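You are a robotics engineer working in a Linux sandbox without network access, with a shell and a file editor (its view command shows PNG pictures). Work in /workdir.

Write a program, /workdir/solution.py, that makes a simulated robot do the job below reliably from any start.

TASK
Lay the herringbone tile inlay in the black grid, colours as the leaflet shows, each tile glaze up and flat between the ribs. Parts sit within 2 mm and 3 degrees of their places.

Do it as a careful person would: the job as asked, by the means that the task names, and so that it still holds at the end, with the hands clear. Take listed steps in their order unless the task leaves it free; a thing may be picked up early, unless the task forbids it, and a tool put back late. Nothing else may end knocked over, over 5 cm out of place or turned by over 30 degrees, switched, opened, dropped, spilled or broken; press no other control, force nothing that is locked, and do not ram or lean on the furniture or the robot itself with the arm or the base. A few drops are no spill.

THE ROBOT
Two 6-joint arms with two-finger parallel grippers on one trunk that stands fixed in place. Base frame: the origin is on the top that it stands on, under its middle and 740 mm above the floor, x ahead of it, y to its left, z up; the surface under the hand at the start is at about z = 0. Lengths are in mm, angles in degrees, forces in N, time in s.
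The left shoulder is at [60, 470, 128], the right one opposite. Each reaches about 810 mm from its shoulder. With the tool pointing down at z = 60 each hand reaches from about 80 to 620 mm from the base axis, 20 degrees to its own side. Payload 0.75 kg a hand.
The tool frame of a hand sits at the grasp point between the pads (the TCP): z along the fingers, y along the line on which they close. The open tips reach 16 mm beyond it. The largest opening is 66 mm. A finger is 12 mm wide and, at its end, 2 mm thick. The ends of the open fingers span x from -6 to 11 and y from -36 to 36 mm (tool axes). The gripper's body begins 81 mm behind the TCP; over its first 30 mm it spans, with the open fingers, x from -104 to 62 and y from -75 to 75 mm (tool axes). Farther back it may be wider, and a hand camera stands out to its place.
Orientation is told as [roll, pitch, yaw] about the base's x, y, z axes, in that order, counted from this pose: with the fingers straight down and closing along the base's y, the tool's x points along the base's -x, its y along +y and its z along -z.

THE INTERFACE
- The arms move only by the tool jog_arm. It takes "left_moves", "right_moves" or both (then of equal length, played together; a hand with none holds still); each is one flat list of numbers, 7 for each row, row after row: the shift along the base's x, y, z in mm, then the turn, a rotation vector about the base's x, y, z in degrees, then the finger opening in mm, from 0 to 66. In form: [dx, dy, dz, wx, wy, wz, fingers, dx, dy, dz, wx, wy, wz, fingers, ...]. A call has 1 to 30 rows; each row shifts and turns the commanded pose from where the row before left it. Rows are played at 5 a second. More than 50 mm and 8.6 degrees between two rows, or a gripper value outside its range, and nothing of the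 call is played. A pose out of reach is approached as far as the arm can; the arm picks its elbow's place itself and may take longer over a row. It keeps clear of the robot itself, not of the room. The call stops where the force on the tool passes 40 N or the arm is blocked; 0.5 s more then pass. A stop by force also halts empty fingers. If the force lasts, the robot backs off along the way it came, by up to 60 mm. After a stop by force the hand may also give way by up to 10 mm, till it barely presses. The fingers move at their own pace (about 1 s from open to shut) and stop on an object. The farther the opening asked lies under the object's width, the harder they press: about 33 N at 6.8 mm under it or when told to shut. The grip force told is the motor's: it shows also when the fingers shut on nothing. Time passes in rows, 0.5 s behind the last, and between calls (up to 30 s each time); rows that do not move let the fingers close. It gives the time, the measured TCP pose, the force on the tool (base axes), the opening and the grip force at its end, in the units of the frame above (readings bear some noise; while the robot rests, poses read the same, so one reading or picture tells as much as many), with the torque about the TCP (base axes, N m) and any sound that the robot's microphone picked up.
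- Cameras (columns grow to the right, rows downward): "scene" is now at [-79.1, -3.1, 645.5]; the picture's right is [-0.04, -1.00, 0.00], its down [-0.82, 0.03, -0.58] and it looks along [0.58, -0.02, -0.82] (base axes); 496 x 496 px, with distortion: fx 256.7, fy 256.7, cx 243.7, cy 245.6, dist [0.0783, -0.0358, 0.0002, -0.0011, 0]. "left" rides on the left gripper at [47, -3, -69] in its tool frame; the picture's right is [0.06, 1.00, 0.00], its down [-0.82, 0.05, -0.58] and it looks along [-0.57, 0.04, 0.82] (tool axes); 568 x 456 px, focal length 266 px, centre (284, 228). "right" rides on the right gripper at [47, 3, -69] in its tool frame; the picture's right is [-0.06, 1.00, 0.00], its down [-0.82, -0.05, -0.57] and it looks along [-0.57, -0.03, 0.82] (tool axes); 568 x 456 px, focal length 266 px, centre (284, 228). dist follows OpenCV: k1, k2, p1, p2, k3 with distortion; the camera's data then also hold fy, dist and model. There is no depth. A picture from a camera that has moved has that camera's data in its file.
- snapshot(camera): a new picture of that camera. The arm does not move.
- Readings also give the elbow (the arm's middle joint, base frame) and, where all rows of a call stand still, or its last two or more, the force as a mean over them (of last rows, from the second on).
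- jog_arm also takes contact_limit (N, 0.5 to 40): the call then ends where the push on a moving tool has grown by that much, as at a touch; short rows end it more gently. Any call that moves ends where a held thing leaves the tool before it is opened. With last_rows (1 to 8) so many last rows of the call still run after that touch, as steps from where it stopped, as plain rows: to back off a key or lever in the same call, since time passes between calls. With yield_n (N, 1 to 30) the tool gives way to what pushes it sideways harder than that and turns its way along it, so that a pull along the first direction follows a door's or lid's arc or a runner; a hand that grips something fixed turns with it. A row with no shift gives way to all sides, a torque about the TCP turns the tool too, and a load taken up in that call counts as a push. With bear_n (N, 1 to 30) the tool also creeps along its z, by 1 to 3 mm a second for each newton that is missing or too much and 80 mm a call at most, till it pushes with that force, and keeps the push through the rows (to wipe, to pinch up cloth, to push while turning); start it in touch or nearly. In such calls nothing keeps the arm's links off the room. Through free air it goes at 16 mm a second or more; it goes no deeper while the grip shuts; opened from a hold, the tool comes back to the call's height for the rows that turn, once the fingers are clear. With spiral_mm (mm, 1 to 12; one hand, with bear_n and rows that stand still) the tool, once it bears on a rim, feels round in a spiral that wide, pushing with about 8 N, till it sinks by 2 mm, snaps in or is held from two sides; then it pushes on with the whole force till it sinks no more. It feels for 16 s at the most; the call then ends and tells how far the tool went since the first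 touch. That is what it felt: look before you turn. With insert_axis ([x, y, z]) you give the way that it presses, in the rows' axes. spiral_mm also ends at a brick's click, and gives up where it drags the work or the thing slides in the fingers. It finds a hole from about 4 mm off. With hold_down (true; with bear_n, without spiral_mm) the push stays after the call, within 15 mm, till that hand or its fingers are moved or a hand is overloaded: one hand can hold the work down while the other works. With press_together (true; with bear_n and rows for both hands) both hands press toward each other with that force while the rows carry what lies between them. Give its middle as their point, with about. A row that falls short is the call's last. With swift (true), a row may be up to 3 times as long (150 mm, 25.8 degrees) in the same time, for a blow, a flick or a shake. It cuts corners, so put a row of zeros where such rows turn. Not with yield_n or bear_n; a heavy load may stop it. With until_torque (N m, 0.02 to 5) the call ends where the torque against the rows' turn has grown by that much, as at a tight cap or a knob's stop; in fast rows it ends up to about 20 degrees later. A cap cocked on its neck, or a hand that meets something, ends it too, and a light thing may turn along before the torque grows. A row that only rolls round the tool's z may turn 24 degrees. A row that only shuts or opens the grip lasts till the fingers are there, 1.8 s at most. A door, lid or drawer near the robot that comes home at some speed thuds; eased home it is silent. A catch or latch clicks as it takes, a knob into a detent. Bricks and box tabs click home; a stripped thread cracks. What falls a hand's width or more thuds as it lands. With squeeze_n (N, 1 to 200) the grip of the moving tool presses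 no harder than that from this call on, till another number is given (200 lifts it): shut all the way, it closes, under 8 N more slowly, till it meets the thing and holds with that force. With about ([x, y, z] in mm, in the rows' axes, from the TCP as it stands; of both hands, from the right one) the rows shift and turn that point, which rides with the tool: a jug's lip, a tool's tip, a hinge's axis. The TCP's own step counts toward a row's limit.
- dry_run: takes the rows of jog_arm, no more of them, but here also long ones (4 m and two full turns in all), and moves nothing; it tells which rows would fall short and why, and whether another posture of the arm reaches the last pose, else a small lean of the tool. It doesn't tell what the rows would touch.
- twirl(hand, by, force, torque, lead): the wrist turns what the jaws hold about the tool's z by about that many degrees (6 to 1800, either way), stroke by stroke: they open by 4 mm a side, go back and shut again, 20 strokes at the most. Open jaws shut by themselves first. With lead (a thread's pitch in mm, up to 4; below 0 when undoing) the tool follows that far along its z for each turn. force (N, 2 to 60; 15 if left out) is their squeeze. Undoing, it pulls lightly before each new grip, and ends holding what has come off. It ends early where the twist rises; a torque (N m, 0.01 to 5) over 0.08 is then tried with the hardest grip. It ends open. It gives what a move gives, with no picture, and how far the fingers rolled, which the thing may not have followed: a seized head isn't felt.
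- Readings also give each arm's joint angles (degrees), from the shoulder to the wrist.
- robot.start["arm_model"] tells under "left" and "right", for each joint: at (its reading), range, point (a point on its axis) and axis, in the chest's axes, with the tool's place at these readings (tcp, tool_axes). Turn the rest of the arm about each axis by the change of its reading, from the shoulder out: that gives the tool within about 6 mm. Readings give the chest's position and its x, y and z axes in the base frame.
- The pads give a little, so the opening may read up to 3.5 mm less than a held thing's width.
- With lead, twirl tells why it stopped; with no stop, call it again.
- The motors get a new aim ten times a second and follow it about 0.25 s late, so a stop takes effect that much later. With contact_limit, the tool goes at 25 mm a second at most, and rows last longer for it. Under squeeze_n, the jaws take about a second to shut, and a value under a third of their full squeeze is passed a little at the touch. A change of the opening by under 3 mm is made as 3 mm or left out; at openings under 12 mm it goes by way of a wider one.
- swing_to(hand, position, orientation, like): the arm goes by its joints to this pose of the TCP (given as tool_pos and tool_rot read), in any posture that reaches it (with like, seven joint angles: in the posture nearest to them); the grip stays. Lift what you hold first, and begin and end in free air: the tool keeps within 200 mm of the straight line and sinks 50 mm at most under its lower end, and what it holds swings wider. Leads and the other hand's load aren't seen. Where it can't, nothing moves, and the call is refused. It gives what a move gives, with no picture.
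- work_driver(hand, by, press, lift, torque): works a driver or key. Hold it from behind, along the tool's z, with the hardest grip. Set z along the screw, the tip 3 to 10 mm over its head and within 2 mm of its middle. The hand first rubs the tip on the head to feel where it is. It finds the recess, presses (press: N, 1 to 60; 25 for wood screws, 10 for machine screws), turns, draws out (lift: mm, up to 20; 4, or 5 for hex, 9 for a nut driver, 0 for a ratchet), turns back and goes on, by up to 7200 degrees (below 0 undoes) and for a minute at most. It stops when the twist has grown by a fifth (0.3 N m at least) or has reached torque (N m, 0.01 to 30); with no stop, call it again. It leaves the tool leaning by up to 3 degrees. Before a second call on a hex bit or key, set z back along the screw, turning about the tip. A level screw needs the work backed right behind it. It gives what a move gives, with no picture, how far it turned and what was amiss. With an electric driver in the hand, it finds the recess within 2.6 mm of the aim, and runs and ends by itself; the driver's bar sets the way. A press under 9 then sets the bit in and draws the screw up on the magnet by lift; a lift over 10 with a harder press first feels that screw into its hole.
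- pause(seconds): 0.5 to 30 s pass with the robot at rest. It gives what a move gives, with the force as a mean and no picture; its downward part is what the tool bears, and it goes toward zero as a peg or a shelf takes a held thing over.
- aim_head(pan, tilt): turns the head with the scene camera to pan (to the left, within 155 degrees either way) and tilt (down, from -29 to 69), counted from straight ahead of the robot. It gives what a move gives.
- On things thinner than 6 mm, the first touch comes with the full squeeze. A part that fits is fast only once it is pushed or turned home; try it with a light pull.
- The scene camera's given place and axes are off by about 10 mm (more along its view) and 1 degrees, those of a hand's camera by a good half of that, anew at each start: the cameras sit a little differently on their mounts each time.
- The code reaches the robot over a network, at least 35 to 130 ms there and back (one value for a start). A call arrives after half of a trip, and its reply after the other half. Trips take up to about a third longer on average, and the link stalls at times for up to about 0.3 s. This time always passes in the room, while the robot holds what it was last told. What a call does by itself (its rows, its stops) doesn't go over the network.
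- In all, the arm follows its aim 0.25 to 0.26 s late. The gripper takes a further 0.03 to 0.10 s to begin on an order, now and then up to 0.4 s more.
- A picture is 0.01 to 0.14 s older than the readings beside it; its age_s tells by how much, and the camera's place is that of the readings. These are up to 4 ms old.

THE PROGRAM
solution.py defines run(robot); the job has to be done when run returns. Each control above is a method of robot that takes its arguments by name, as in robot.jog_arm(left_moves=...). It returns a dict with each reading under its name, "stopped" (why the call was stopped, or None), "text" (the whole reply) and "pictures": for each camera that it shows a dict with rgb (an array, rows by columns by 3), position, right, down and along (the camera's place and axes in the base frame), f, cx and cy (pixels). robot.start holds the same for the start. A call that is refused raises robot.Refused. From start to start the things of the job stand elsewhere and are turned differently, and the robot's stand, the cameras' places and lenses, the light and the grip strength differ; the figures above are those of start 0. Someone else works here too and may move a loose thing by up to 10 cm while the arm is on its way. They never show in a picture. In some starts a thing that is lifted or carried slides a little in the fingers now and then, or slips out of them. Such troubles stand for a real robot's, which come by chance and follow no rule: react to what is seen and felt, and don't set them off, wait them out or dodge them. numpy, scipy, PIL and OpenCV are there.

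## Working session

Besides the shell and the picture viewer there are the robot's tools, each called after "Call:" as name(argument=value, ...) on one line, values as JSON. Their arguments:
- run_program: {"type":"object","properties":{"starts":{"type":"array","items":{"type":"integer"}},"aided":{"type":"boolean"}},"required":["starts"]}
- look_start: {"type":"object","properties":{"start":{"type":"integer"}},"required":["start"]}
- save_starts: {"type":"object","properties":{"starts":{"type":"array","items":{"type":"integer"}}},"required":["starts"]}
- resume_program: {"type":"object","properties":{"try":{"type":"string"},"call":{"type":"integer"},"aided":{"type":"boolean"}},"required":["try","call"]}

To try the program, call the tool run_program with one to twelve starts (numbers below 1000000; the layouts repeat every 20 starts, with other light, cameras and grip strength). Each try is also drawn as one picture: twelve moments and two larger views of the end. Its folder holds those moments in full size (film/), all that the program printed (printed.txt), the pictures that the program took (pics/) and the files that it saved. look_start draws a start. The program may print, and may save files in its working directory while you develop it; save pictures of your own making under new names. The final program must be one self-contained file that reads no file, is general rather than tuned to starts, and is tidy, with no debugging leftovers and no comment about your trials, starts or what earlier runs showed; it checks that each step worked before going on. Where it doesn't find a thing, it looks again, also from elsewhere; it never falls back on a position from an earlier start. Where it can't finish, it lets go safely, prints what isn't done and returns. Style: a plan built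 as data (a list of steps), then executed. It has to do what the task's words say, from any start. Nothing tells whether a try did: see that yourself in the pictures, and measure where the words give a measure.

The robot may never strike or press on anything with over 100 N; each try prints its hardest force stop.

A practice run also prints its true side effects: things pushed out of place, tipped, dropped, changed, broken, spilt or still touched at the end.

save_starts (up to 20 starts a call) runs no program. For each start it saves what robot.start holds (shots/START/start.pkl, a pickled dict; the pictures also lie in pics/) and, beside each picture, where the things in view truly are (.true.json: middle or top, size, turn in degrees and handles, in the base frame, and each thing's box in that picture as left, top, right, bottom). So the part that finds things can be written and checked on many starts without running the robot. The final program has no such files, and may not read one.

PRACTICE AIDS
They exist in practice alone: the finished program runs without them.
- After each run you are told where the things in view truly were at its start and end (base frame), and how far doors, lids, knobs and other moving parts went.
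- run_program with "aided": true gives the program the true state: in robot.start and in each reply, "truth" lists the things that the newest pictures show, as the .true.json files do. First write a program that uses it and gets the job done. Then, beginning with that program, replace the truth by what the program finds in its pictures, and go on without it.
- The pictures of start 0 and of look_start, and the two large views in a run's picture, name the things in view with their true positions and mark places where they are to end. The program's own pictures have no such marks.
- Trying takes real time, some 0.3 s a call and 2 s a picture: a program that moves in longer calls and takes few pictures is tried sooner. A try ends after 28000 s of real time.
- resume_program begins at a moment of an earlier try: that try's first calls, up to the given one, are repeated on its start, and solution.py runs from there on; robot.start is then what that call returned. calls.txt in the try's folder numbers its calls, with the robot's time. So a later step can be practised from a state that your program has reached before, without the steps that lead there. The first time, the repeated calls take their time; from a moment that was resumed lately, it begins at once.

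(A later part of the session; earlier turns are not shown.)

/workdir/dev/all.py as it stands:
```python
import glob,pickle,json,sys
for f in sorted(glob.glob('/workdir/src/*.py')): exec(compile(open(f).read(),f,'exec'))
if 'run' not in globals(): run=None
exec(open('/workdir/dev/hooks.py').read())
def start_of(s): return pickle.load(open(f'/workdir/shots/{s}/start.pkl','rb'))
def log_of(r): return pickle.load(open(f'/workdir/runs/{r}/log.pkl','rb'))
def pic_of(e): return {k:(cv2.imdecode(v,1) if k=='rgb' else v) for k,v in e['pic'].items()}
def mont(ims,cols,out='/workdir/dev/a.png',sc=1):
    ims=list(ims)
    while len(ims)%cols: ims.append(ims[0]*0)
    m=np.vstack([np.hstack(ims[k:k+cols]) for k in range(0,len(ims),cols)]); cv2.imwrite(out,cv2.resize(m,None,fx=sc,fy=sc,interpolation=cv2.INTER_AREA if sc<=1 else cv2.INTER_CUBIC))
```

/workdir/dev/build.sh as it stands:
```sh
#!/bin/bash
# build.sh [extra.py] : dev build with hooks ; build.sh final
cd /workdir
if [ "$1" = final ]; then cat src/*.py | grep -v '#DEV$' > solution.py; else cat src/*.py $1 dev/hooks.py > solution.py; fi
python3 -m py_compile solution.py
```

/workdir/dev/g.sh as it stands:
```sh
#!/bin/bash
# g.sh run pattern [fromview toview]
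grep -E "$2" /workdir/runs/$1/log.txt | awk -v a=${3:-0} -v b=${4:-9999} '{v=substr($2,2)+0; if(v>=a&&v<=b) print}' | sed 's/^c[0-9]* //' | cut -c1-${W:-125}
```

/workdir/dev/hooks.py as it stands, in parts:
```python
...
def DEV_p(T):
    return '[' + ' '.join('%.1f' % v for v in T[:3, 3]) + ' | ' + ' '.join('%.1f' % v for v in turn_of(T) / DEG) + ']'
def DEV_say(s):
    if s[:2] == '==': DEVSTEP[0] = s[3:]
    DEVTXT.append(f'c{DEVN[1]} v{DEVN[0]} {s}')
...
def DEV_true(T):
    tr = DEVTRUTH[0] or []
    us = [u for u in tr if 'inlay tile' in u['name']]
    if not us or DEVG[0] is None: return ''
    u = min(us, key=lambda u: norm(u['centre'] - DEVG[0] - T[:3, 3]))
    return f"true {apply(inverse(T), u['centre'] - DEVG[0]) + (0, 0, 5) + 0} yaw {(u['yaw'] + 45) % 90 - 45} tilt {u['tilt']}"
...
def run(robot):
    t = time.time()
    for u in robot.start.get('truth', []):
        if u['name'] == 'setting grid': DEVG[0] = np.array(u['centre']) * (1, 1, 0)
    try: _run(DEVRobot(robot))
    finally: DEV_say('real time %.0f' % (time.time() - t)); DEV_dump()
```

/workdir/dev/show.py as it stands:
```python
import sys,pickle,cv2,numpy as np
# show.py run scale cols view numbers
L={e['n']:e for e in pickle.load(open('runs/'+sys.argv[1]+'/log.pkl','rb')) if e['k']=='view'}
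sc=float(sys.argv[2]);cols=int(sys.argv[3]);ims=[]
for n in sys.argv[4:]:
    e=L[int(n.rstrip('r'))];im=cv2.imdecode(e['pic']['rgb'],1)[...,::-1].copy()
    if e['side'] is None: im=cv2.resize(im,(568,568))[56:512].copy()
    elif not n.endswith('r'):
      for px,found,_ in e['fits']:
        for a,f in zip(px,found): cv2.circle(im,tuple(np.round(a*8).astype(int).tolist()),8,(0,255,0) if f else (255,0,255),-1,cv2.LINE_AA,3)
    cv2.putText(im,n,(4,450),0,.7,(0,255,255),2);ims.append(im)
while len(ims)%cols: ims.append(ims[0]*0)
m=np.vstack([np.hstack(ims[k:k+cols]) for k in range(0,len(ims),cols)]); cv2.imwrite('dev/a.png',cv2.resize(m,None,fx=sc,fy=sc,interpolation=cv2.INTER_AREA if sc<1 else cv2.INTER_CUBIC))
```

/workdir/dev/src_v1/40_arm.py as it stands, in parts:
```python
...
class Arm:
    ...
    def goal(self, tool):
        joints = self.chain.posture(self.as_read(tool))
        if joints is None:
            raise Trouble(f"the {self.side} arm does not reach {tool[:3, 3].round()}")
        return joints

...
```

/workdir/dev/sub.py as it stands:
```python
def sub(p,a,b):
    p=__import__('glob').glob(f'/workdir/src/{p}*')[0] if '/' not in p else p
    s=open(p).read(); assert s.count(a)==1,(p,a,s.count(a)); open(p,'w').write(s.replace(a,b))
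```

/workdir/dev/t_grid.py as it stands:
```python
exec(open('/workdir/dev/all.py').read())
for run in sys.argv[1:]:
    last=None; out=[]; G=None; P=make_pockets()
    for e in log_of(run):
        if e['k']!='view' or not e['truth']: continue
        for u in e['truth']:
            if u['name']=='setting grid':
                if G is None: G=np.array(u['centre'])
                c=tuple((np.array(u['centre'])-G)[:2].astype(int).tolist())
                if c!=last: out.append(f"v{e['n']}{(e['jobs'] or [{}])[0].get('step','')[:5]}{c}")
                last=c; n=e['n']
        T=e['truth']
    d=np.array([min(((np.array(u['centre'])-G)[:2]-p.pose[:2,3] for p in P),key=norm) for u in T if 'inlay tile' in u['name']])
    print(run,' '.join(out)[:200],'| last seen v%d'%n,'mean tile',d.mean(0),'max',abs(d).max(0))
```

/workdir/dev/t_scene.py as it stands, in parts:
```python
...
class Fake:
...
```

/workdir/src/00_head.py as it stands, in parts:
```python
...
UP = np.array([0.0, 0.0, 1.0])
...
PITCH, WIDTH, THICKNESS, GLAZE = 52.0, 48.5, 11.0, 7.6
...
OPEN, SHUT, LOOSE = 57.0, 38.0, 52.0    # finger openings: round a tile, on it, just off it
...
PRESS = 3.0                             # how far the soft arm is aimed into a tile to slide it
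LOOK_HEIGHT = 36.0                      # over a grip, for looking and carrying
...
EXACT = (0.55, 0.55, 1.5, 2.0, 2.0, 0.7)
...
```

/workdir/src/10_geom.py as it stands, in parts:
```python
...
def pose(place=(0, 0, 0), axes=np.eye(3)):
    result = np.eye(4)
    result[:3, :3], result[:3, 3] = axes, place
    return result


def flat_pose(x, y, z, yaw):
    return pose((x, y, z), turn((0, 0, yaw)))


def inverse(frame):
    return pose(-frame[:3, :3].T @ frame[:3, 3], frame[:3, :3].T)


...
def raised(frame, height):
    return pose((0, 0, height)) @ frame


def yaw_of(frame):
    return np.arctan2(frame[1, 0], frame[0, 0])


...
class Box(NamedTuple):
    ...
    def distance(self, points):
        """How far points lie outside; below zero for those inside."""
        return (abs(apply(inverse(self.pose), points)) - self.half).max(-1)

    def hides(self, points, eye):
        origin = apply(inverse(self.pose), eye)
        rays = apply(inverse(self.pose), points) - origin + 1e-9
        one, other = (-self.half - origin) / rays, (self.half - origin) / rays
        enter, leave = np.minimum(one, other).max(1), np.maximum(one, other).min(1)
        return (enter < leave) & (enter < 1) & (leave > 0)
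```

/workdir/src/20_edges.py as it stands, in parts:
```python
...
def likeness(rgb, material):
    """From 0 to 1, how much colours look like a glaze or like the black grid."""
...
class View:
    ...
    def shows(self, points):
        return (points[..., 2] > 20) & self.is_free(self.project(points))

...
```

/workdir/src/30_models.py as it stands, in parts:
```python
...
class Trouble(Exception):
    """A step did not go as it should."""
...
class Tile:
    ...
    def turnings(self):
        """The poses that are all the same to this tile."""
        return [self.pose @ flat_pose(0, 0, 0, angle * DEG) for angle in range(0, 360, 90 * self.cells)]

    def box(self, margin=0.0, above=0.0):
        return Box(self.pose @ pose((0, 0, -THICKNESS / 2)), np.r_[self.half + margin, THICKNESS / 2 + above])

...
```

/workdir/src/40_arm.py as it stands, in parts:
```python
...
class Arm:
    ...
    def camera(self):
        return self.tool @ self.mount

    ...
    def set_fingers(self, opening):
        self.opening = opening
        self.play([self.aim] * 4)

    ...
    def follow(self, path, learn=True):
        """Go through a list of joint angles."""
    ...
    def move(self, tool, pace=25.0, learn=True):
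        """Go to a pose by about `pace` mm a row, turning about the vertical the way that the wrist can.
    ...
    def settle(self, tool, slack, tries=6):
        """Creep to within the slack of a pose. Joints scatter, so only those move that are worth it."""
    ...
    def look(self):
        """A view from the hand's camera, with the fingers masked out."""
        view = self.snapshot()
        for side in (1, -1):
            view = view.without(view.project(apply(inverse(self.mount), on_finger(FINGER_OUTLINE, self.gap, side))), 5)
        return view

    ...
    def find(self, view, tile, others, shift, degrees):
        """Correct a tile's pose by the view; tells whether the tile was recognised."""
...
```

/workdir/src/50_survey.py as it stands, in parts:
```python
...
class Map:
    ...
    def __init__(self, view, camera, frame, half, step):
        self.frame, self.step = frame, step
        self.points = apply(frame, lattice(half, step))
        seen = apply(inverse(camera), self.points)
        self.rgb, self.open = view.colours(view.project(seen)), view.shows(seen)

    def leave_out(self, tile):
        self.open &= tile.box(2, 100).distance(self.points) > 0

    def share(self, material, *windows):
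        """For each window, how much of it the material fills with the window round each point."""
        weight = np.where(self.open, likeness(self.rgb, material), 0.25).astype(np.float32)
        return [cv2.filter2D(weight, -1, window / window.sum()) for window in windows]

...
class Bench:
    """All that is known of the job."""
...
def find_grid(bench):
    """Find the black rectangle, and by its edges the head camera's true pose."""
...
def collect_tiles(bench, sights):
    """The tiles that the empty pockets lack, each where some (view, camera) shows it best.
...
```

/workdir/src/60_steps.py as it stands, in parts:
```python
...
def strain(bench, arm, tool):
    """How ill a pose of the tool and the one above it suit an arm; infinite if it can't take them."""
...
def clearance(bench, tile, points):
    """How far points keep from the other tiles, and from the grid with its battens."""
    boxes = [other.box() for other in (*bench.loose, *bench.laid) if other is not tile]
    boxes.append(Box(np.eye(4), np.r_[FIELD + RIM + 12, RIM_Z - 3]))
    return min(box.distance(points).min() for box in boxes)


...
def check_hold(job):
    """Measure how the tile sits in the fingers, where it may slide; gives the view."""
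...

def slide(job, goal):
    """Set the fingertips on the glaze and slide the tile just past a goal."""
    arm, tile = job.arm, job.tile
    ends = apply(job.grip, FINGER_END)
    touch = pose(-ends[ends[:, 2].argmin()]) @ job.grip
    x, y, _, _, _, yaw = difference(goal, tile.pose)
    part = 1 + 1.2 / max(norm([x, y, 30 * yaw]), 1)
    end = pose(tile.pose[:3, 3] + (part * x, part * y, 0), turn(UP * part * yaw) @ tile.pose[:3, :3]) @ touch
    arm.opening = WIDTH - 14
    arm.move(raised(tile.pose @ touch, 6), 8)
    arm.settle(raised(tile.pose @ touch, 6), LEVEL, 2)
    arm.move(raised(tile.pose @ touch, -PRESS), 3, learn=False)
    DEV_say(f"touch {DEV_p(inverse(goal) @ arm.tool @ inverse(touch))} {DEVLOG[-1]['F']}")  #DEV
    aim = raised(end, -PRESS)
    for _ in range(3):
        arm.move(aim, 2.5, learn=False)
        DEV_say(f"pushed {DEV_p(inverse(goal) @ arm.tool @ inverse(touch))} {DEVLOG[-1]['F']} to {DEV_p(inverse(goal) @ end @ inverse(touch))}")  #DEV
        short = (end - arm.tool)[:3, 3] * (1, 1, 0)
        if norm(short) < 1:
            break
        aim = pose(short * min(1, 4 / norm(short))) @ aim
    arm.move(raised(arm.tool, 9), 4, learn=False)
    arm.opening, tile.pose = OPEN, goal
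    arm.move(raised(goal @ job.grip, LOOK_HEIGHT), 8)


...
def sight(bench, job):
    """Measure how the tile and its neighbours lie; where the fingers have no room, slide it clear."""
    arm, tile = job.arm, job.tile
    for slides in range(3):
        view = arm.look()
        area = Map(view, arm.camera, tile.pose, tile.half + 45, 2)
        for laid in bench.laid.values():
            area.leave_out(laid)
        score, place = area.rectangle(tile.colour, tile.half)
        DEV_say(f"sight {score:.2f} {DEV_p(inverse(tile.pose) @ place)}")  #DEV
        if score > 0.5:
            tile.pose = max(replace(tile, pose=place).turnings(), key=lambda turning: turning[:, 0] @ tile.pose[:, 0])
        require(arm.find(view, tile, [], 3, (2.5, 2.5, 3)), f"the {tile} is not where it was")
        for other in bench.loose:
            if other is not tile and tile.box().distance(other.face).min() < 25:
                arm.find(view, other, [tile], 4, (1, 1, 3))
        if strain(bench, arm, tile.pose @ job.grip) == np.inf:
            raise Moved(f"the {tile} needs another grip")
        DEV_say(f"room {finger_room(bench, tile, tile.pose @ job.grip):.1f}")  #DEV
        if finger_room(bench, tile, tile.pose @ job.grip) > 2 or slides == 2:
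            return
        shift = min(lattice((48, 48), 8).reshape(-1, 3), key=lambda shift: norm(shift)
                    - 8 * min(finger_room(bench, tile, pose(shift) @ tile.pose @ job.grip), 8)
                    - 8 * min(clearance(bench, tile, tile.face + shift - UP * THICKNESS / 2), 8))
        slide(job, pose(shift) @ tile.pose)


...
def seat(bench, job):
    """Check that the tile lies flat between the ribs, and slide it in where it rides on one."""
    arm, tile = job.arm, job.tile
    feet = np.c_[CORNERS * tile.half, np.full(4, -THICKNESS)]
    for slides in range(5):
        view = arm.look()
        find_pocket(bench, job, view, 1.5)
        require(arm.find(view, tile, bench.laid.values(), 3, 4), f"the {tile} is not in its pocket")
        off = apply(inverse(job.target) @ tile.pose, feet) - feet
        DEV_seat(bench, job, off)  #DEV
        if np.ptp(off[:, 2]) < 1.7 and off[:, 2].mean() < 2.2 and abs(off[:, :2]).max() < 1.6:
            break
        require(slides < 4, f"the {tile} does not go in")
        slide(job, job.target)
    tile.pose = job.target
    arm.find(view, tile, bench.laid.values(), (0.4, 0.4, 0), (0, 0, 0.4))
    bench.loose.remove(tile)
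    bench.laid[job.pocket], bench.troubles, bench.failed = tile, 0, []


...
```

```bash
cd /workdir; for s in 4 9 12 19; do echo "--- $s"; W=150 dev/g.sh 016_start$s "DROP|touch" | head -14; done; dev/g.sh 016_start19 "DROP|seen|sight |find|TROUBLE" | tail -50 | head -22; python3 dev/t_grid.py 016_start4 016_start9 016_start12
```

```text
--- 4
v16 DROP long white tile for B at [82.8 131.7 62.6 | -1.5 -0.9 -143.1] true [ -4.76 -27.67   5.  ] yaw 1.0 tilt 0
v37 DROP long green tile for D at [-30.2 193.0 63.9 | -1.3 -1.2 -121.6] true [-6.78  2.98  5.  ] yaw -28.0 tilt 14
v73 DROP long white tile for H at [26.3 -222.5 66.3 | -2.4 -2.2 98.4] true [-2.26 -0.53  0.  ] yaw 8.0 tilt 0
v81 touch [-1.6 -1.2 0.4 | 0.3 -1.0 0.1] [-1.5, -1.3, 9.0]
v86 DROP long red tile for I at [-10.8 -137.0 64.1 | 0.8 -0.6 158.9] true [-1.16 -2.03 10.  ] yaw -22.0 tilt 0
v114 DROP square blue tile for L at [43.7 -338.9 65.2 | -1.6 0.4 0.2] true [-1.75  5.92  0.  ] yaw 1.0 tilt 0
--- 9
v44 DROP long white tile for F at [93.3 -179.2 63.8 | -0.6 0.1 -89.3] true [5.72 1.21 5.  ] yaw 1.0 tilt 7
v57 DROP long red tile for G at [-52.0 76.7 63.4 | 0.4 -0.2 86.2] true [-4.99 -3.65 14.  ] yaw -2.0 tilt 13
v77 DROP long red tile for I at [-25.2 -161.0 65.2 | 1.1 -0.5 36.9] true [ 7.18 -6.99  6.  ] yaw 29.0 tilt 9
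v99 DROP square yellow tile for K at [-62.9 140.8 65.9 | -0.2 -0.0 -143.4] true [-3.14 10.2   9.  ] yaw 24.0 tilt 17
--- 12
v9 DROP square blue tile for A at [68.8 203.7 63.8 | -0.7 -0.4 90.1] true [ 2.16  2.33 11.  ] yaw 1.0 tilt 0
v28 DROP square yellow tile for C at [63.6 -31.8 62.7 | -0.6 -0.2 -89.8] true [-3.56  6.77  9.  ] yaw 0.0 tilt 0
v48 DROP long green tile for E at [-125.7 -216.8 64.6 | -1.1 -1.8 -8.6] true [-4.29 -3.18  0.  ] yaw -15.0 tilt 0
v60 DROP long white tile for F at [76.7 -85.9 64.9 | -0.5 -0.3 -89.5] true [1.32 3.89 7.  ] yaw 0.0 tilt 3
v62 touch [-4.2 -0.7 2.3 | -0.4 2.2 -0.4] [1.3, 0.3, 8.0]
v75 DROP long white tile for H at [-48.9 -60.8 63.3 | 0.6 0.1 175.2] true [-4.12 -5.2   7.  ] yaw -3.0 tilt 6
v77 touch [0.8 -14.0 2.6 | -5.6 -0.3 -2.7] [0.9, 0.0, 7.5]
v78 touch [0.8 -8.0 1.9 | -5.1 0.1 -0.1] [2.6, 3.8, 11.7]
v79 touch [1.0 -6.5 2.4 | -4.5 -0.4 0.1] [2.0, 1.3, 8.0]
v80 touch [0.7 -5.4 2.3 | -4.4 -0.3 -0.2] [0.1, -0.4, 7.8]
v83 touch [0.7 -2.3 2.0 | -3.9 -0.2 -0.1] [-0.1, 0.3, 11.7]
v84 touch [-0.1 -1.6 1.7 | -3.8 -0.7 0.0] [-2.3, -1.0, 6.6]
v101 touch [-0.9 -0.1 0.4 | -1.4 -0.1 0.1] [-0.5, 1.7, 4.8]
--- 19
v16 DROP long white tile for B at [50.1 69.5 63.4 | -1.0 0.3 -172.1] true [  1.94 -11.49  10.  ] yaw -3.0 tilt 14
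v18 touch [0.1 3.5 8.4 | 14.0 -1.0 -2.6] [-0.5, 0.3, 8.2]
v19 touch [0.1 1.9 7.3 | 13.5 -0.7 -1.5] [0.8, -4.2, 8.1]
v25 DROP square yellow tile for C at [2.3 -251.9 64.2 | 0.4 -0.9 -89.9] true [-4.32  4.9   8.  ] yaw 0.0 tilt 21
v52 DROP long white tile for F at [96.9 -180.8 64.3 | -0.0 -1.0 -90.2] true [2.07 2.82 5.  ] yaw 0.0 tilt 7
v66 DROP long red tile for G at [-98.4 176.6 63.7 | 0.1 0.5 89.0] true [ 0.44 -7.57  6.  ] yaw -1.0 tilt 8
v86 DROP long red tile for I at [-47.2 -227.3 64.0 | 0.2 -0.9 81.5] true [ 1.19 -0.73  0.  ] yaw -9.0 tilt 0
v98 DROP long white tile for J at [-27.8 130.8 62.9 | 0.7 0.1 91.4] true [ 2.78 -4.76 15.  ] yaw 1.0 tilt 0
v100 touch [-49.9 -0.9 0.8 | -0.5 0.5 0.1] [0.7, -0.7, 8.2]
v103 touch [49.2 2.5 0.7 | 0.3 -0.3 0.1] [-0.9, 1.0, 9.1]
v115 DROP square yellow tile for K at [-77.0 36.0 63.3 | -0.7 0.3 -171.7] true [-3.04  3.01 16.  ] yaw 7.0 tilt 0
v123 seen square blue tile 0.72 [54.0 -351.0 21.0 | 0.0 0.0 -5.0]
v124 seen square yellow tile 0.49 [117.0 3.0 21.0 | 0.0 0.0 -50.0]
v124 seen square blue tile 0.72 [54.0 -351.0 21.0 | 0.0 0.0 -5.0]
v125 seen square yellow tile 0.49 [117.0 3.0 21.0 | 0.0 0.0 -50.0]
v125 seen square blue tile 0.90 [57.0 -348.0 21.0 | 0.0 0.0 -5.0]
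v126 seen square yellow tile 0.56 [120.0 0.0 21.0 | 0.0 0.0 -30.0]
v126 seen square blue tile 0.90 [57.0 -348.0 21.0 | 0.0 0.0 -5.0]
v127 seen square yellow tile 0.56 [120.0 0.0 21.0 | 0.0 0.0 -30.0]
v127 seen square blue tile 0.90 [57.0 -348.0 21.0 | 0.0 0.0 -5.0]
v128 sight 0.26 [-2.0 16.0 0.0 | 0.0 0.0 -20.0]
v128 find BAD square yellow tile 0.10 0.09 n6 d [2.3 -3.0 0.4 | -0.3 -0.3 0.1]
v128 TROUBLE sight: the square yellow tile is not where it was
v129 seen square yellow tile 0.47 [117.0 -3.0 21.0 | 0.0 0.0 -50.0]
v129 seen square blue tile 0.72 [54.0 -357.0 21.0 | 0.0 0.0 -5.0]
v130 sight 0.27 [-12.0 -6.0 0.0 | 0.0 0.0 -85.0]
v130 find BAD square yellow tile 0.18 0.09 n11 d [-4.4 1.3 -2.2 | 0.2 0.3 -0.3]
v130 TROUBLE sight: the square yellow tile is not where it was
v131 seen square yellow tile 0.46 [117.0 3.0 21.0 | 0.0 0.0 -40.0]
v131 seen square blue tile 0.69 [54.0 -345.0 21.0 | 0.0 0.0 -85.0]
v132 sight 0.18 [60.0 68.0 0.0 | -0.0 -0.0 -90.0]
v132 find BAD square yellow tile 0.15 0.11 n9 d [3.2 -12.8 -3.0 | 0.2 1.8 -1.8]
v132 TROUBLE sight: the square yellow tile is not where it was
016_start4 v3align(0, 0) | last seen v122 mean tile [0.25 0.25] max [1. 1.]
016_start9 v3align(0, 0) | last seen v115 mean tile [ 0.08 -0.17] max [1. 1.]
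016_start12 v3align(0, 0) | last seen v117 mean tile [0.08 0.5 ] max [1. 1.]
```

```bash
cd /workdir && W=160 dev/g.sh 016_start12 "SEAT|touch|pushed" 77 85; W=160 dev/g.sh 016_start19 "SEAT|touch|pushed" 18 20;  W=160 dev/g.sh 016_start19 "seen|sight|room|TROUBLE|route" 98 105; python3 dev/show.py 016_start19 1 2 116 128
```

```text
v77 SEAT H [-0.4 -13.9 2.6 | -5.2 0.0 -2.6] ptp 4.6 over 17.3 true [ -1. -14.   1.] yaw -3.0 tilt 6
v77 touch [0.8 -14.0 2.6 | -5.6 -0.3 -2.7] [0.9, 0.0, 7.5]
v77 pushed [2.4 0.2 1.8 | -5.4 -0.2 -0.0] [-2.7, -4.0, 1.7] to [0.0 1.2 2.6 | -5.2 -0.1 0.2]
v77 pushed [1.2 1.3 1.6 | -5.1 -0.2 0.1] [6.8, 5.8, 1.2] to [0.0 1.2 2.6 | -5.2 -0.1 0.2]
v77 pushed [-1.3 2.2 1.6 | -5.2 -0.1 0.1] [5.7, 6.3, -0.4] to [0.0 1.2 2.6 | -5.2 -0.1 0.2]
v78 SEAT H [0.2 -8.8 2.2 | -4.9 0.2 -0.1] ptp 4.4 over 9.9 true [ 0. -9.  1.] yaw 0.0 tilt 6
v78 touch [0.8 -8.0 1.9 | -5.1 0.1 -0.1] [2.6, 3.8, 11.7]
v78 pushed [1.0 0.5 1.6 | -4.9 -0.1 -0.2] [-4.0, -6.4, 2.2] to [-0.0 1.2 2.2 | -4.9 0.2 0.0]
v78 pushed [1.0 0.7 1.5 | -4.9 -0.1 -0.2] [-1.7, -4.8, 5.0] to [-0.0 1.2 2.2 | -4.9 0.2 0.0]
v78 pushed [0.8 0.9 1.4 | -4.9 -0.1 -0.1] [2.5, 0.6, 8.7] to [-0.0 1.2 2.2 | -4.9 0.2 0.0]
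v79 SEAT H [0.0 -7.4 2.1 | -4.7 -0.1 0.0] ptp 4.2 over 8.4 true [ 0. -8.  1.] yaw 0.0 tilt 6
v79 touch [1.0 -6.5 2.4 | -4.5 -0.4 0.1] [2.0, 1.3, 8.0]
v79 pushed [1.9 0.9 1.8 | -4.6 -0.3 -0.3] [-4.5, -6.2, 2.6] to [-0.0 1.2 2.1 | -4.7 -0.1 -0.0]
v79 pushed [2.0 1.0 1.9 | -4.2 -0.5 -0.3] [6.4, 5.8, 2.5] to [-0.0 1.2 2.1 | -4.7 -0.1 -0.0]
v79 pushed [1.9 1.1 1.7 | -4.2 -0.6 -0.8] [6.3, 3.9, 7.8] to [-0.0 1.2 2.1 | -4.7 -0.1 -0.0]
v80 SEAT H [0.3 -6.0 2.0 | -4.4 -0.1 0.0] ptp 3.8 over 6.9 true [ 0. -6.  1.] yaw 0.0 tilt 5
v80 touch [0.7 -5.4 2.3 | -4.4 -0.3 -0.2] [0.1, -0.4, 7.8]
v80 pushed [2.7 1.6 1.9 | -4.4 -0.2 -0.3] [-4.3, -6.0, 3.4] to [-0.1 1.2 2.0 | -4.4 -0.1 -0.0]
v80 pushed [0.1 2.1 2.2 | -4.0 -0.4 -0.1] [5.4, 6.5, 0.9] to [-0.1 1.2 2.0 | -4.4 -0.1 -0.0]
v81 SEAT H [0.2 -3.4 1.9 | -4.1 -0.1 0.0] ptp 3.6 over 4.3 true [ 0. -4.  1.] yaw 0.0 tilt 5
v83 SEAT H [0.1 -3.5 2.0 | -4.1 -0.0 0.0] ptp 3.5 over 4.4 true [ 0. -4.  1.] yaw 0.0 tilt 5
v83 touch [0.7 -2.3 2.0 | -3.9 -0.2 -0.1] [-0.1, 0.3, 11.7]
v83 pushed [2.0 1.3 1.8 | -4.1 -0.3 -0.4] [-3.3, -6.5, 1.8] to [-0.0 1.2 2.0 | -4.1 -0.0 -0.0]
v83 pushed [-1.2 1.8 1.9 | -3.9 -0.2 0.1] [4.5, 5.8, 0.8] to [-0.0 1.2 2.0 | -4.1 -0.0 -0.0]
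v83 pushed [-1.4 1.8 1.8 | -3.9 -0.2 -0.1] [-2.4, -1.1, 5.7] to [-0.0 1.2 2.0 | -4.1 -0.0 -0.0]
v84 SEAT H [-0.2 -2.3 1.8 | -3.9 -0.3 -0.0] ptp 3.8 over 3.1 true [ 0. -2.  1.] yaw 0.0 tilt 5
v84 touch [-0.1 -1.6 1.7 | -3.8 -0.7 0.0] [-2.3, -1.0, 6.6]
v84 pushed [0.3 1.8 0.6 | -4.0 -0.2 0.1] [-3.5, -5.8, 1.9] to [0.1 1.2 1.8 | -3.9 -0.3 0.0]
v85 SEAT H [0.3 0.6 0.3 | -0.2 0.4 -0.1] ptp 0.9 over 0.6 true [ 0.  1. -1.] yaw 0.0 tilt 0
v18 SEAT B [-0.3 4.7 5.9 | 14.2 -0.5 -2.4] ptp 12.3 over 10.3 true [0. 6. 4.] yaw -3.0 tilt 14
v18 touch [0.1 3.5 8.4 | 14.0 -1.0 -2.6] [-0.5, 0.3, 8.2]
v18 pushed [-0.2 -1.1 7.4 | 13.8 -0.4 0.6] [-6.4, 9.7, 4.4] to [0.1 -1.2 5.9 | 14.2 -0.2 0.6]
v19 SEAT B [0.1 2.9 5.5 | 13.7 -0.5 -1.3] ptp 12.2 over 7.3 true [1. 4. 4.] yaw -1.0 tilt 14
v19 touch [0.1 1.9 7.3 | 13.5 -0.7 -1.5] [0.8, -4.2, 8.1]
v19 pushed [0.2 -1.5 7.1 | 13.6 -0.5 0.6] [-6.7, 9.6, 3.1] to [-0.0 -1.2 5.5 | 13.7 -0.3 0.5]
v20 SEAT B [0.4 0.4 0.0 | 0.2 -0.3 -0.2] ptp 0.6 over 0.5 true [ 1.  0. -1.] yaw 0.0 tilt 0
v98 TROUBLE carry: dropped on purpose
v99 seen square yellow tile 0.91 [-69.0 360.0 21.0 | 0.0 0.0 -90.0]
v99 seen square blue tile 0.74 [54.0 -351.0 21.0 | 0.0 0.0 -85.0]
v99 seen long white tile 0.48 [-18.0 132.0 21.0 | 0.0 0.0 80.0]
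v99 route long white tile [-18. 132.] l ->J lean -16 shift 0 ext 461,559 roll 114,-28 cost 29
v99 == sight
v100 sight 0.51 [-2.0 8.0 0.0 | 0.0 0.0 10.0]
v100 room 1.0
v101 sight 0.46 [-48.0 0.0 -0.0 | 0.0 -0.0 -5.0]
v101 TROUBLE sight: the long white tile is not where it was
v102 seen square yellow tile 0.91 [-69.0 360.0 21.0 | 0.0 0.0 -90.0]
v102 seen square blue tile 0.67 [48.0 -348.0 21.0 | 0.0 0.0 -85.0]
v102 seen long white tile 0.50 [-18.0 132.0 21.0 | 0.0 0.0 80.0]
v102 route long white tile [-18. 132.] l ->J lean 20 shift 0 ext 457,451 roll -69,-46 cost 37
v102 == sight
v103 sight 0.44 [6.0 -6.0 0.0 | 0.0 0.0 10.0]
v103 room 1.1
v104 sight 0.58 [38.0 2.0 -0.0 | 0.0 0.0 0.0]
v104 room 2.7
```

View /workdir/dev/a.png

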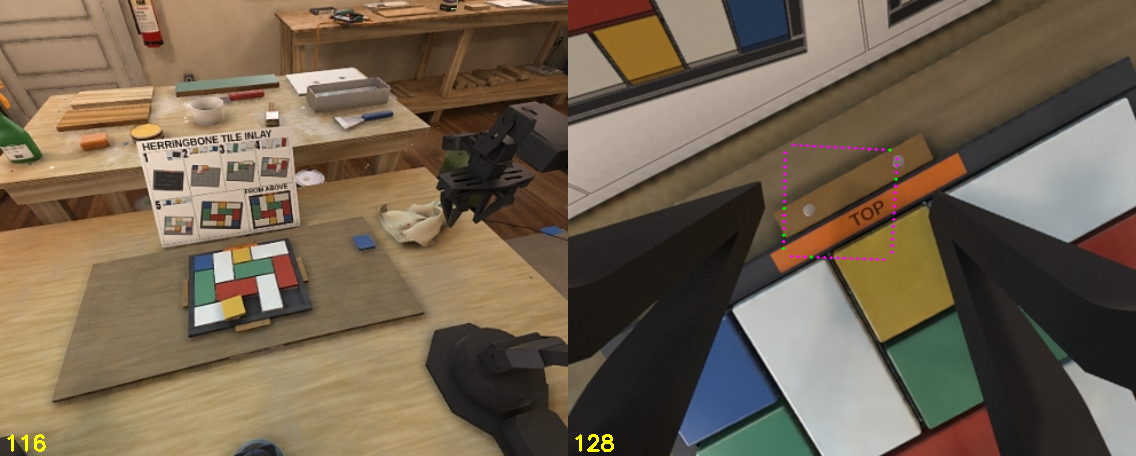

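```bash
cd /workdir && cat > /tmp/e4.py <<'EOF'
exec(open('/workdir/dev/sub.py').read())
sub('10', "np.minimum(one, other).max(1), np.maximum(one, other).min(1)", "np.minimum(one, other).max(-1), np.maximum(one, other).min(-1)")
sub('50', '''        self.frame, self.step = frame, step
''', '''        self.frame, self.step, self.eye = frame, step, camera[:3, 3]
''')
sub('50', '''view.shows(seen)

    def leave_out(self, tile):
        self.open &= tile.box(2, 100).distance(self.points) > 0
''', '''view.shows(seen)
        self.known = np.full(self.open.shape, "", "U8")

    def leave_out(self, tile):
        """Where a known tile shows, its own colour is not to count, and that of a tile on top of it less."""
        self.known[tile.box(2).hides(2 * self.points - self.eye, self.eye)] = tile.colour
''')
sub('50', '''        weight = np.where(self.open, likeness(self.rgb, material), 0.25).astype(np.float32)
''', '''        weight = likeness(self.rgb, material) * np.where(self.known == "", 1, 0.7)
        weight = np.where(self.open & (self.known != material), weight, 0.25).astype(np.float32)
''')
sub('60', '''def slide(job, goal):
    """Set the fingertips on the glaze and slide the tile just past a goal."""
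    arm, tile = job.arm, job.tile
''', '''def slide(job, goal, tries):
    """Set the fingertips on the glaze, harder with each try, and slide the tile just past a goal."""
    arm, tile, press = job.arm, job.tile, PRESS * (1 + tries)
''')
sub('60', "raised(tile.pose @ touch, -PRESS)", "raised(tile.pose @ touch, -press)")
sub('60', """    aim = raised(end, -PRESS)
    for _ in range(3):""", """    aim = raised(end, -press)
    for _ in range(3 + tries):""")
sub('60', "slide(job, pose(shift) @ tile.pose)", "slide(job, pose(shift) @ tile.pose, slides)")
sub('60', "slide(job, job.target)", "slide(job, job.target, slides)")
EOF
python3 /tmp/e4.py
cat > dev/t_survey.py <<'EOF'
# replay the head surveys of runs against the truth
exec(open('/workdir/dev/t_scene.py').read().split("if __name__")[0])
from multiprocessing import Pool
cv2.setNumThreads(1)
PC='blue white yellow green green white red white red white yellow blue'.split()
def one(run):
    L=[e for e in log_of(run) if e['k']=='view' and not e['side']]; s=int(run.split('start')[1])%20
    b=Bench(Fake(start_of(s),pic_of(L[0]))); find_grid(b); out=[]
    g=np.array([t for t in L[0]['truth'] if t['name']=='setting grid'][0]['centre'])*(1,1,0)
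    for p,c in zip(b.pockets,PC): p.colour=c
    for e in L[2:]:
        U=[u for u in e['truth'] if 'inlay tile' in u['name']]; b.laid={}
        for p in b.pockets:
            for u in U:
                if norm((u['centre']-g)[:2]-p.pose[:2,3])<3 and u['centre'][2]<24: b.laid[p]=p; U.remove(u); break
        if not U: continue
        b.robot.pic=pic_of(e); DEVTXT.clear(); T=collect_tiles(b,[b.look()]); sc=[float(l.split()[6]) for l in DEVTXT if 'seen' in l]
        err=[min([norm((u['centre']-g)[:2]-t.pose[:2,3]) for t in T]+[999]) for u in U]
        out.append(f"v{e['n']}:{min(sc):.2f}/{max(err):.0f}")
    print(run,*out,flush=True)
Pool(2).map(one,sys.argv[1:])
EOF
timeout 560 python3 dev/t_survey.py 016_start4 016_start9 016_start12 016_start19 015_start28 015_start3 015_start13 015_start17 015_start11 015_start16 013_start28 013_start0 013_start5 012_start2
```

```text
013_start5 v5:0.79/5 v65:0.79/7 v69:0.79/5 v73:0.79/5multiprocessing.pool.RemoteTraceback: 
"""
Traceback (most recent call last):
  File "/workdir/dev/t_survey.py", line 9, in one
    g=np.array([t for t in L[0]['truth'] if t['name']=='setting grid'][0]['centre'])*(1,1,0)
               ~~~~~~~~~~~~~~~~~~~~~~~~~~~~~~~~~~~~~~~~~~~~~~~~~~~~~~~^^^
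IndexError: list index out of range
"""

The above exception was the direct cause of the following exception:

Traceback (most recent call last):
  File "/workdir/dev/t_survey.py", line 21, in <module>
    Pool(2).map(one,sys.argv[1:])
    ~~~~~~~~~~~^^^^^^^^^^^^^^^^^^
IndexError: list index out of range
```

```bash
cd /workdir && sed -i "s|for t in L\[0\]\['truth'\] if|for t in json.load(open(glob.glob(f'/workdir/shots/{s}/pics/*scene*true.json')[0]))['things'] if|" dev/t_survey.py && timeout 560 python3 dev/t_survey.py 016_start4 016_start9 016_start12 016_start19 015_start28 015_start3 015_start13 015_start17 015_start11 015_start16 013_start28 013_start0 012_start2 2>&1 | tail -20 | cut -c1-260
```

```text
016_start4 v5:0.84/4 v17:0.84/9 v25:0.84/4 v38:0.22/83 v74:0.84/4 v87:0.85/6 v95:0.84/4 v115:0.83/4
016_start12 v5:0.90/5 v10:0.84/11 v29:0.82/9 v37:0.91/5 v49:0.90/5 v61:0.90/12 v64:0.90/5 v76:0.90/8 v82:0.88/10 v86:0.89/10
016_start9 v5:0.85/5 v45:0.85/9 v58:0.84/9 v66:0.86/5 v78:0.85/6 v86:0.85/4 v100:0.85/4 v108:0.85/3
015_start28 v5:0.85/4 v32:0.88/4
015_start3 v5:0.87/5 v89:0.91/2
015_start13 v5:0.79/5
015_start17 v5:0.72/5
016_start19 v5:0.65/5 v17:0.65/11 v21:0.65/5 v26:0.57/5 v53:0.67/9 v62:0.73/5 v67:0.74/5 v75:0.74/5 v87:0.74/5 v99:0.74/13 v102:0.67/9 v111:0.67/5 v116:0.67/8 v121:0.67/8 v123:0.70/14 v129:0.72/14 v131:0.68/11 v133:0.70/10 v135:0.71/15 v141:0.68/8 v143:0.69/14
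015_start11 v5:0.86/4 v56:0.86/4
015_start16 v5:0.76/4
012_start2 v5:0.81/5 v58:0.81/5
013_start28 v5:0.85/4 v26:0.86/7 v32:0.72/10 v38:0.81/8 v43:0.71/13 v68:0.27/99 v89:0.22/197 v93:0.20/197 v97:0.21/193 v101:0.22/197 v105:0.21/193 v109:0.21/199 v113:0.20/192 v117:0.21/197 v121:0.21/193
013_start0 v5:0.76/5
```

```bash
cd /workdir && cat > dev/t_hold.py <<'EOF'
import sys,re,glob,numpy as np
for f in sorted(sum((glob.glob(f'/workdir/runs/{a}*/log.txt') for a in sys.argv[1:]),[])):
    last=None; out=[]; pre=[]; n=0
    for l in open(f):
        if '== pick' in l: last=np.zeros(6)
        if '== seat' in l and n: pre.append((p,n)); n=0
        if ' pre [' in l: p=float(l.split()[-1]); n+=1
        if ' hold ' in l:
            h=np.array(re.findall(r'-?\d+\.\d',l)[:6],float)
            if abs(h-last).max()>(1.5 if last.any() else 4): out.append(f"{l.split()[1]}{(h-last).round(0).astype(int).tolist()}".replace(' ',''))
            last=h
    print(f.split('/')[-2],'release miss max %.1f'%max(p for p,n in pre),'looks %.1f'%np.mean([n for p,n in pre]),*out[:6])
EOF
python3 dev/t_hold.py 011 013 015 016
cat > dev/trial7.py <<'EOF'


_carry = carry; RNG = [None]; DONE = set()
def carry(bench, job):
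    if RNG[0] is None: RNG[0] = np.random.default_rng(int(abs(bench.robot.start['left_tool_pos'][1]) * 10))
    r, arm = RNG[0], job.arm; u = r.random()
    if job.pocket in DONE or DONE.add(job.pocket) or u > 0.6: return _carry(bench, job)
    if u < 0.25:
        for other in sorted(bench.loose, key=lambda t: norm((t.pose - job.source)[:3, 3])):
            for T in other.turnings()[::3 - other.cells] if other is not job.tile else []:
                T = flat_pose(*T[:2, 3], job.source[2, 3], yaw_of(T)) @ pose((r.uniform(-10, 10), WIDTH + 6, 0))
                spot = replace(job.tile, pose=T)
                if clearance(bench, job.tile, spot.face * (1, 1, 0) + UP * 15) > 7 and strain(bench, arm, T @ job.grip) < 30 and abs(T[0, 3] + 10) < 140:
                    arm.move(raised(T, LOOK_HEIGHT) @ inverse(arm.hold))
                    old = other.pose
                    if arm.find(check_hold(job), other, [job.tile], 4, (1, 1, 3)): T = other.pose @ inverse(old) @ T @ pose((0, -1.5, 0))
                    arm.move(raised(T, 14) @ inverse(arm.hold), 6); arm.settle(raised(T, 14) @ inverse(arm.hold), EXACT)
                    arm.move(raised(T, 9) @ inverse(arm.hold), 6); arm.set_fingers(LOOSE)
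                    DEV_say(f"DROP crowd {job.tile} beside {other} at {DEV_p(T)}")
                    raise Trouble("crowded on purpose")
    f = r.uniform(0.3, 0.95); follow = arm.follow
    arm.follow = lambda path, learn: follow(path[:max(1, int(f * len(path)))], False)
    try: arm.move(raised(job.target, LOOK_HEIGHT) @ inverse(arm.hold))
    finally: del arm.follow
    T = arm.tool @ arm.hold
    arm.set_fingers(OPEN); arm.set_fingers(SHUT); arm.look()
    DEV_say(f"DROP {job.tile} for {'ABCDEFGHIJKL'[bench.pockets.index(job.pocket)]} at {DEV_p(T)} {DEV_true(pose((*T[:2, 3], 23)))}")
    raise Trouble("dropped on purpose")
EOF
dev/build.sh dev/trial7.py
```

```text
011_start1 release miss max 1.3 looks 1.0
013_start0 release miss max 5.8 looks 1.7 v9[0,0,-4,0,-1,0] v25[0,0,-2,0,-1,0] v101[0,0,-3,0,-1,0]
013_start28 release miss max 2.9 looks 1.6 v73[-2,-1,3,-2,-3,-1] v74[2,1,-3,2,2,1] v84[0,0,0,0,-2,0]
013_start5 release miss max 4.4 looks 1.2 v24[-6,-2,10,-1,-5,0] v25[6,2,-10,0,3,0]
015_start11 release miss max 1.4 looks 1.1 v51[0,0,-5,0,0,0]
015_start13 release miss max 1.2 looks 1.2
015_start16 release miss max 1.1 looks 1.1
015_start17 release miss max 1.4 looks 1.1
015_start28 release miss max 1.5 looks 1.2
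015_start3 release miss max 1.1 looks 1.2 v38[0,0,-2,0,0,0]
016_start12 release miss max 1.5 looks 1.2 v33[-1,1,6,1,0,0] v34[2,-1,-5,-1,0,0]
016_start19 release miss max 1.1 looks 1.2 v30[-1,0,3,0,0,0] v31[1,0,-3,0,-1,0] v107[-2,0,0,0,0,0]
016_start4 release miss max 1.4 looks 1.3 v29[1,0,1,0,10,0] v30[-1,1,0,0,-5,0] v106[0,0,-2,0,-1,0]
016_start9 release miss max 1.0 looks 1.2 v103[-2,0,1,-4,-12,0] v104[0,0,0,0,-3,0]
```

Call:
run_program(starts=[19,25,33,18], aided=true)

```text
start 19: the program ran to its end; ended at 762 s after 452 calls; force stops 0; side effects: none; picture: runs/017_start19/film.png
truly, at the start (base frame, mm): square inlay tile middle [435.0, 322.0, 18.0], turned -90.0 degrees; long inlay tile middle [416.0, 210.0, 18.0], turned -90.0 degrees; square inlay tile middle [353.0, -399.0, 18.0], turned -179.0 degrees; long inlay tile middle [497.0, -270.0, 18.0], turned -90.0 degrees; long inlay tile middle [254.0, -270.0, 18.0], turned -90.0 degrees; long inlay tile middle [335.0, 210.0, 18.0], turned -90.0 degrees; long inlay tile middle [335.0, -270.0, 18.0], turned -90.0 degrees; long inlay tile middle [254.0, 210.0, 18.0], turned -90.0 degrees; long inlay tile middle [504.0, 244.0, 18.0], turned 96.0 degrees; long inlay tile middle [416.0, -270.0, 18.0], turned -90.0 degrees; square inlay tile middle [318.0, 335.0, 18.0], turned -6.0 degrees; square inlay tile middle [435.0, -382.0, 18.0], turned -90.0 degrees; setting grid middle [385.0, -30.0, 17.0], turned -90.0 degrees; tile work board middle [375.0, -30.0, 10.0], turned -90.0 degrees; inlay leaflet middle [659.0, -18.0, 133.0], turned -91.0 degrees
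truly, at the end (base frame, mm): square inlay tile middle [462.0, 74.0, 23.0], turned -90.0 degrees; long inlay tile middle [437.0, 22.0, 23.0], turned 0.0 degrees; square inlay tile middle [463.0, -30.0, 23.0], turned 180.0 degrees; long inlay tile middle [462.0, -108.0, 23.0], turned -90.0 degrees; long inlay tile middle [410.0, -56.0, 23.0], turned -90.0 degrees; long inlay tile middle [385.0, 73.0, 23.0], turned -180.0 degrees; long inlay tile middle [385.0, -134.0, 23.0], turned 180.0 degrees; long inlay tile middle [359.0, -5.0, 23.0], turned -90.0 degrees; long inlay tile middle [306.0, 48.0, 23.0], turned -90.0 degrees; long inlay tile middle [332.0, -83.0, 23.0], turned 180.0 degrees; square inlay tile middle [307.0, -30.0, 23.0], turned 91.0 degrees; square inlay tile middle [307.0, -134.0, 23.0], turned 0.0 degrees; drop cloth middle [479.0, -589.0, 25.0], its own corners [[558.0, -686.0, 7.0], [511.0, -592.0, 1.0], [560.0, -512.0, 40.0], [396.0, -586.0, 3.0]], 16% lying open
Trouble in carry: crowded on purpose
Trouble in carry: dropped on purpose
Trouble in carry: dropped on purpose
Trouble in carry: dropped on purpose
Trouble in carry: crowded on purpose
Trouble in carry: crowded on purpose
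All tiles lie flat in their pockets.

start 25: the program ran to its end; ended at 728 s after 447 calls; force stops 0; side effects: none; picture: runs/017_start25/film.png
truly, at the start (base frame, mm): square inlay tile middle [435.0, 222.0, 18.0], turned -90.0 degrees; long inlay tile middle [416.0, 110.0, 18.0], turned -90.0 degrees; square inlay tile middle [345.0, -502.0, 18.0], turned 119.0 degrees; long inlay tile middle [497.0, -370.0, 18.0], turned -90.0 degrees; long inlay tile middle [254.0, -370.0, 18.0], turned -90.0 degrees; long inlay tile middle [335.0, 110.0, 18.0], turned -90.0 degrees; long inlay tile middle [335.0, -370.0, 18.0], turned -90.0 degrees; long inlay tile middle [254.0, 110.0, 18.0], turned -90.0 degrees; long inlay tile middle [497.0, 110.0, 18.0], turned -90.0 degrees; long inlay tile middle [416.0, -370.0, 18.0], turned -90.0 degrees; square inlay tile middle [335.0, 222.0, 18.0], turned -90.0 degrees; square inlay tile middle [435.0, -482.0, 18.0], turned -90.0 degrees; setting grid middle [385.0, -130.0, 17.0], turned -90.0 degrees; tile work board middle [375.0, -130.0, 10.0], turned -90.0 degrees; inlay leaflet middle [655.0, -130.0, 133.0], turned -90.0 degrees
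truly, at the end (base frame, mm): square inlay tile middle [464.0, -25.0, 23.0], turned -90.0 degrees; long inlay tile middle [334.0, -181.0, 23.0], turned 0.0 degrees; square inlay tile middle [464.0, -130.0, 23.0], turned -90.0 degrees; long inlay tile middle [464.0, -208.0, 23.0], turned -90.0 degrees; long inlay tile middle [412.0, -156.0, 23.0], turned 90.0 degrees; long inlay tile middle [386.0, -26.0, 23.0], turned -180.0 degrees; long inlay tile middle [386.0, -233.0, 23.0], turned 0.0 degrees; long inlay tile middle [359.0, -103.0, 23.0], turned -90.0 degrees; long inlay tile middle [308.0, -52.0, 23.0], turned -90.0 degrees; long inlay tile middle [438.0, -78.0, 23.0], turned 0.0 degrees; square inlay tile middle [307.0, -130.0, 23.0], turned -90.0 degrees; square inlay tile middle [308.0, -234.0, 23.0], turned -90.0 degrees; drop cloth middle [478.0, -690.0, 25.0], its own corners [[558.0, -787.0, 7.0], [511.0, -693.0, 1.0], [560.0, -612.0, 40.0], [396.0, -686.0, 3.0]], 16% lying open; setting grid middle [386.0, -130.0, 17.0], turned -90.0 degrees; tile work board middle [375.0, -130.0, 10.0], turned -90.0 degrees
Trouble in carry: crowded on purpose
Trouble in carry: dropped on purpose
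Trouble in carry: crowded on purpose
Trouble in carry: crowded on purpose
Trouble in carry: dropped on purpose
Trouble in sight: the long white tile needs another grip
Trouble in carry: dropped on purpose
All tiles lie flat in their pockets.

start 33: the program ran to its end; ended at 745 s after 441 calls; force stops 0; side effects: none; picture: runs/017_start33/film.png
truly, at the start (base frame, mm): square inlay tile middle [435.0, 272.0, 18.0], turned -90.0 degrees; long inlay tile middle [416.0, 160.0, 18.0], turned -90.0 degrees; square inlay tile middle [334.0, -414.0, 18.0], turned 72.0 degrees; long inlay tile middle [497.0, -320.0, 18.0], turned -90.0 degrees; long inlay tile middle [239.0, -316.0, 18.0], turned 89.0 degrees; long inlay tile middle [335.0, 160.0, 18.0], turned -90.0 degrees; long inlay tile middle [335.0, -320.0, 18.0], turned -90.0 degrees; long inlay tile middle [254.0, 160.0, 18.0], turned -90.0 degrees; long inlay tile middle [497.0, 160.0, 18.0], turned -90.0 degrees; long inlay tile middle [416.0, -320.0, 18.0], turned -90.0 degrees; square inlay tile middle [320.0, 263.0, 18.0], turned -47.0 degrees; square inlay tile middle [435.0, -432.0, 18.0], turned -90.0 degrees; drop cloth middle [478.0, -640.0, 25.0], its own corners [[558.0, -737.0, 7.0], [511.0, -643.0, 1.0], [560.0, -562.0, 40.0], [396.0, -636.0, 3.0]], 16% lying open; setting grid middle [385.0, -80.0, 17.0], turned -90.0 degrees; tile work board middle [375.0, -80.0, 10.0], turned -90.0 degrees
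truly, at the end (base frame, mm): square inlay tile middle [463.0, 24.0, 23.0], turned 90.0 degrees; long inlay tile middle [438.0, -28.0, 23.0], turned -180.0 degrees; square inlay tile middle [463.0, -80.0, 23.0], turned 90.0 degrees; long inlay tile middle [463.0, -159.0, 23.0], turned -90.0 degrees; long inlay tile middle [411.0, -106.0, 23.0], turned -90.0 degrees; long inlay tile middle [385.0, 24.0, 23.0], turned 180.0 degrees; long inlay tile middle [385.0, -185.0, 23.0], turned 0.0 degrees; long inlay tile middle [359.0, -54.0, 23.0], turned -90.0 degrees; long inlay tile middle [308.0, -2.0, 23.0], turned -90.0 degrees; long inlay tile middle [334.0, -132.0, 23.0], turned 0.0 degrees; square inlay tile middle [307.0, -80.0, 23.0], turned 90.0 degrees; square inlay tile middle [307.0, -184.0, 23.0], turned 90.0 degrees; drop cloth middle [478.0, -640.0, 25.0], its own corners [[558.0, -737.0, 7.0], [511.0, -643.0, 1.0], [560.0, -562.0, 40.0], [396.0, -636.0, 3.0]], 16% lying open
Trouble in carry: crowded on purpose
Trouble in carry: dropped on purpose
Trouble in carry: crowded on purpose
Trouble in carry: dropped on purpose
Trouble in pick: stopped in row 6 (right hand): the held thing left the tool; the commanded pose is now the measured one
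Trouble in carry: dropped on purpose
Trouble in carry: dropped on purpose
Trouble in carry: dropped on purpose
All tiles lie flat in their pockets.

start 18: the program ran to its end; ended at 707 s after 427 calls; force stops 0; side effects: none; picture: runs/017_start18/film.png
truly, at the start (base frame, mm): square inlay tile middle [417.0, 328.0, 18.0], turned 139.0 degrees; long inlay tile middle [416.0, 210.0, 18.0], turned -90.0 degrees; square inlay tile middle [335.0, -382.0, 18.0], turned -90.0 degrees; long inlay tile middle [497.0, -270.0, 18.0], turned -90.0 degrees; long inlay tile middle [254.0, -270.0, 18.0], turned -90.0 degrees; long inlay tile middle [335.0, 210.0, 18.0], turned -90.0 degrees; long inlay tile middle [335.0, -270.0, 18.0], turned -90.0 degrees; long inlay tile middle [254.0, 210.0, 18.0], turned -90.0 degrees; long inlay tile middle [497.0, 210.0, 18.0], turned -90.0 degrees; long inlay tile middle [416.0, -270.0, 18.0], turned -90.0 degrees; square inlay tile middle [335.0, 322.0, 18.0], turned -90.0 degrees; square inlay tile middle [427.0, -401.0, 18.0], turned 173.0 degrees; setting grid middle [385.0, -30.0, 17.0], turned -90.0 degrees; tile work board middle [375.0, -30.0, 10.0], turned -90.0 degrees; inlay leaflet middle [662.0, -45.0, 133.0], turned -90.0 degrees
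truly, at the end (base frame, mm): square inlay tile middle [463.0, 74.0, 23.0], turned 90.0 degrees; long inlay tile middle [437.0, 22.0, 23.0], turned 180.0 degrees; square inlay tile middle [463.0, -30.0, 23.0], turned -90.0 degrees; long inlay tile middle [463.0, -108.0, 23.0], turned -90.0 degrees; long inlay tile middle [411.0, -56.0, 23.0], turned -90.0 degrees; long inlay tile middle [385.0, 74.0, 23.0], turned -180.0 degrees; long inlay tile middle [385.0, -134.0, 23.0], turned 0.0 degrees; long inlay tile middle [360.0, -5.0, 23.0], turned 90.0 degrees; long inlay tile middle [307.0, 48.0, 23.0], turned -90.0 degrees; long inlay tile middle [333.0, -82.0, 23.0], turned 0.0 degrees; square inlay tile middle [307.0, -30.0, 23.0], turned -90.0 degrees; square inlay tile middle [307.0, -134.0, 23.0], turned 180.0 degrees; drop cloth middle [478.0, -590.0, 25.0], its own corners [[558.0, -687.0, 7.0], [511.0, -593.0, 1.0], [560.0, -512.0, 40.0], [396.0, -586.0, 3.0]], 16% lying open
Trouble in carry: dropped on purpose
Trouble in carry: dropped on purpose
Trouble in carry: crowded on purpose
Trouble in carry: crowded on purpose
Trouble in carry: dropped on purpose
Trouble in carry: dropped on purpose
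Trouble in carry: dropped on purpose
All tiles lie flat in their pockets.
```

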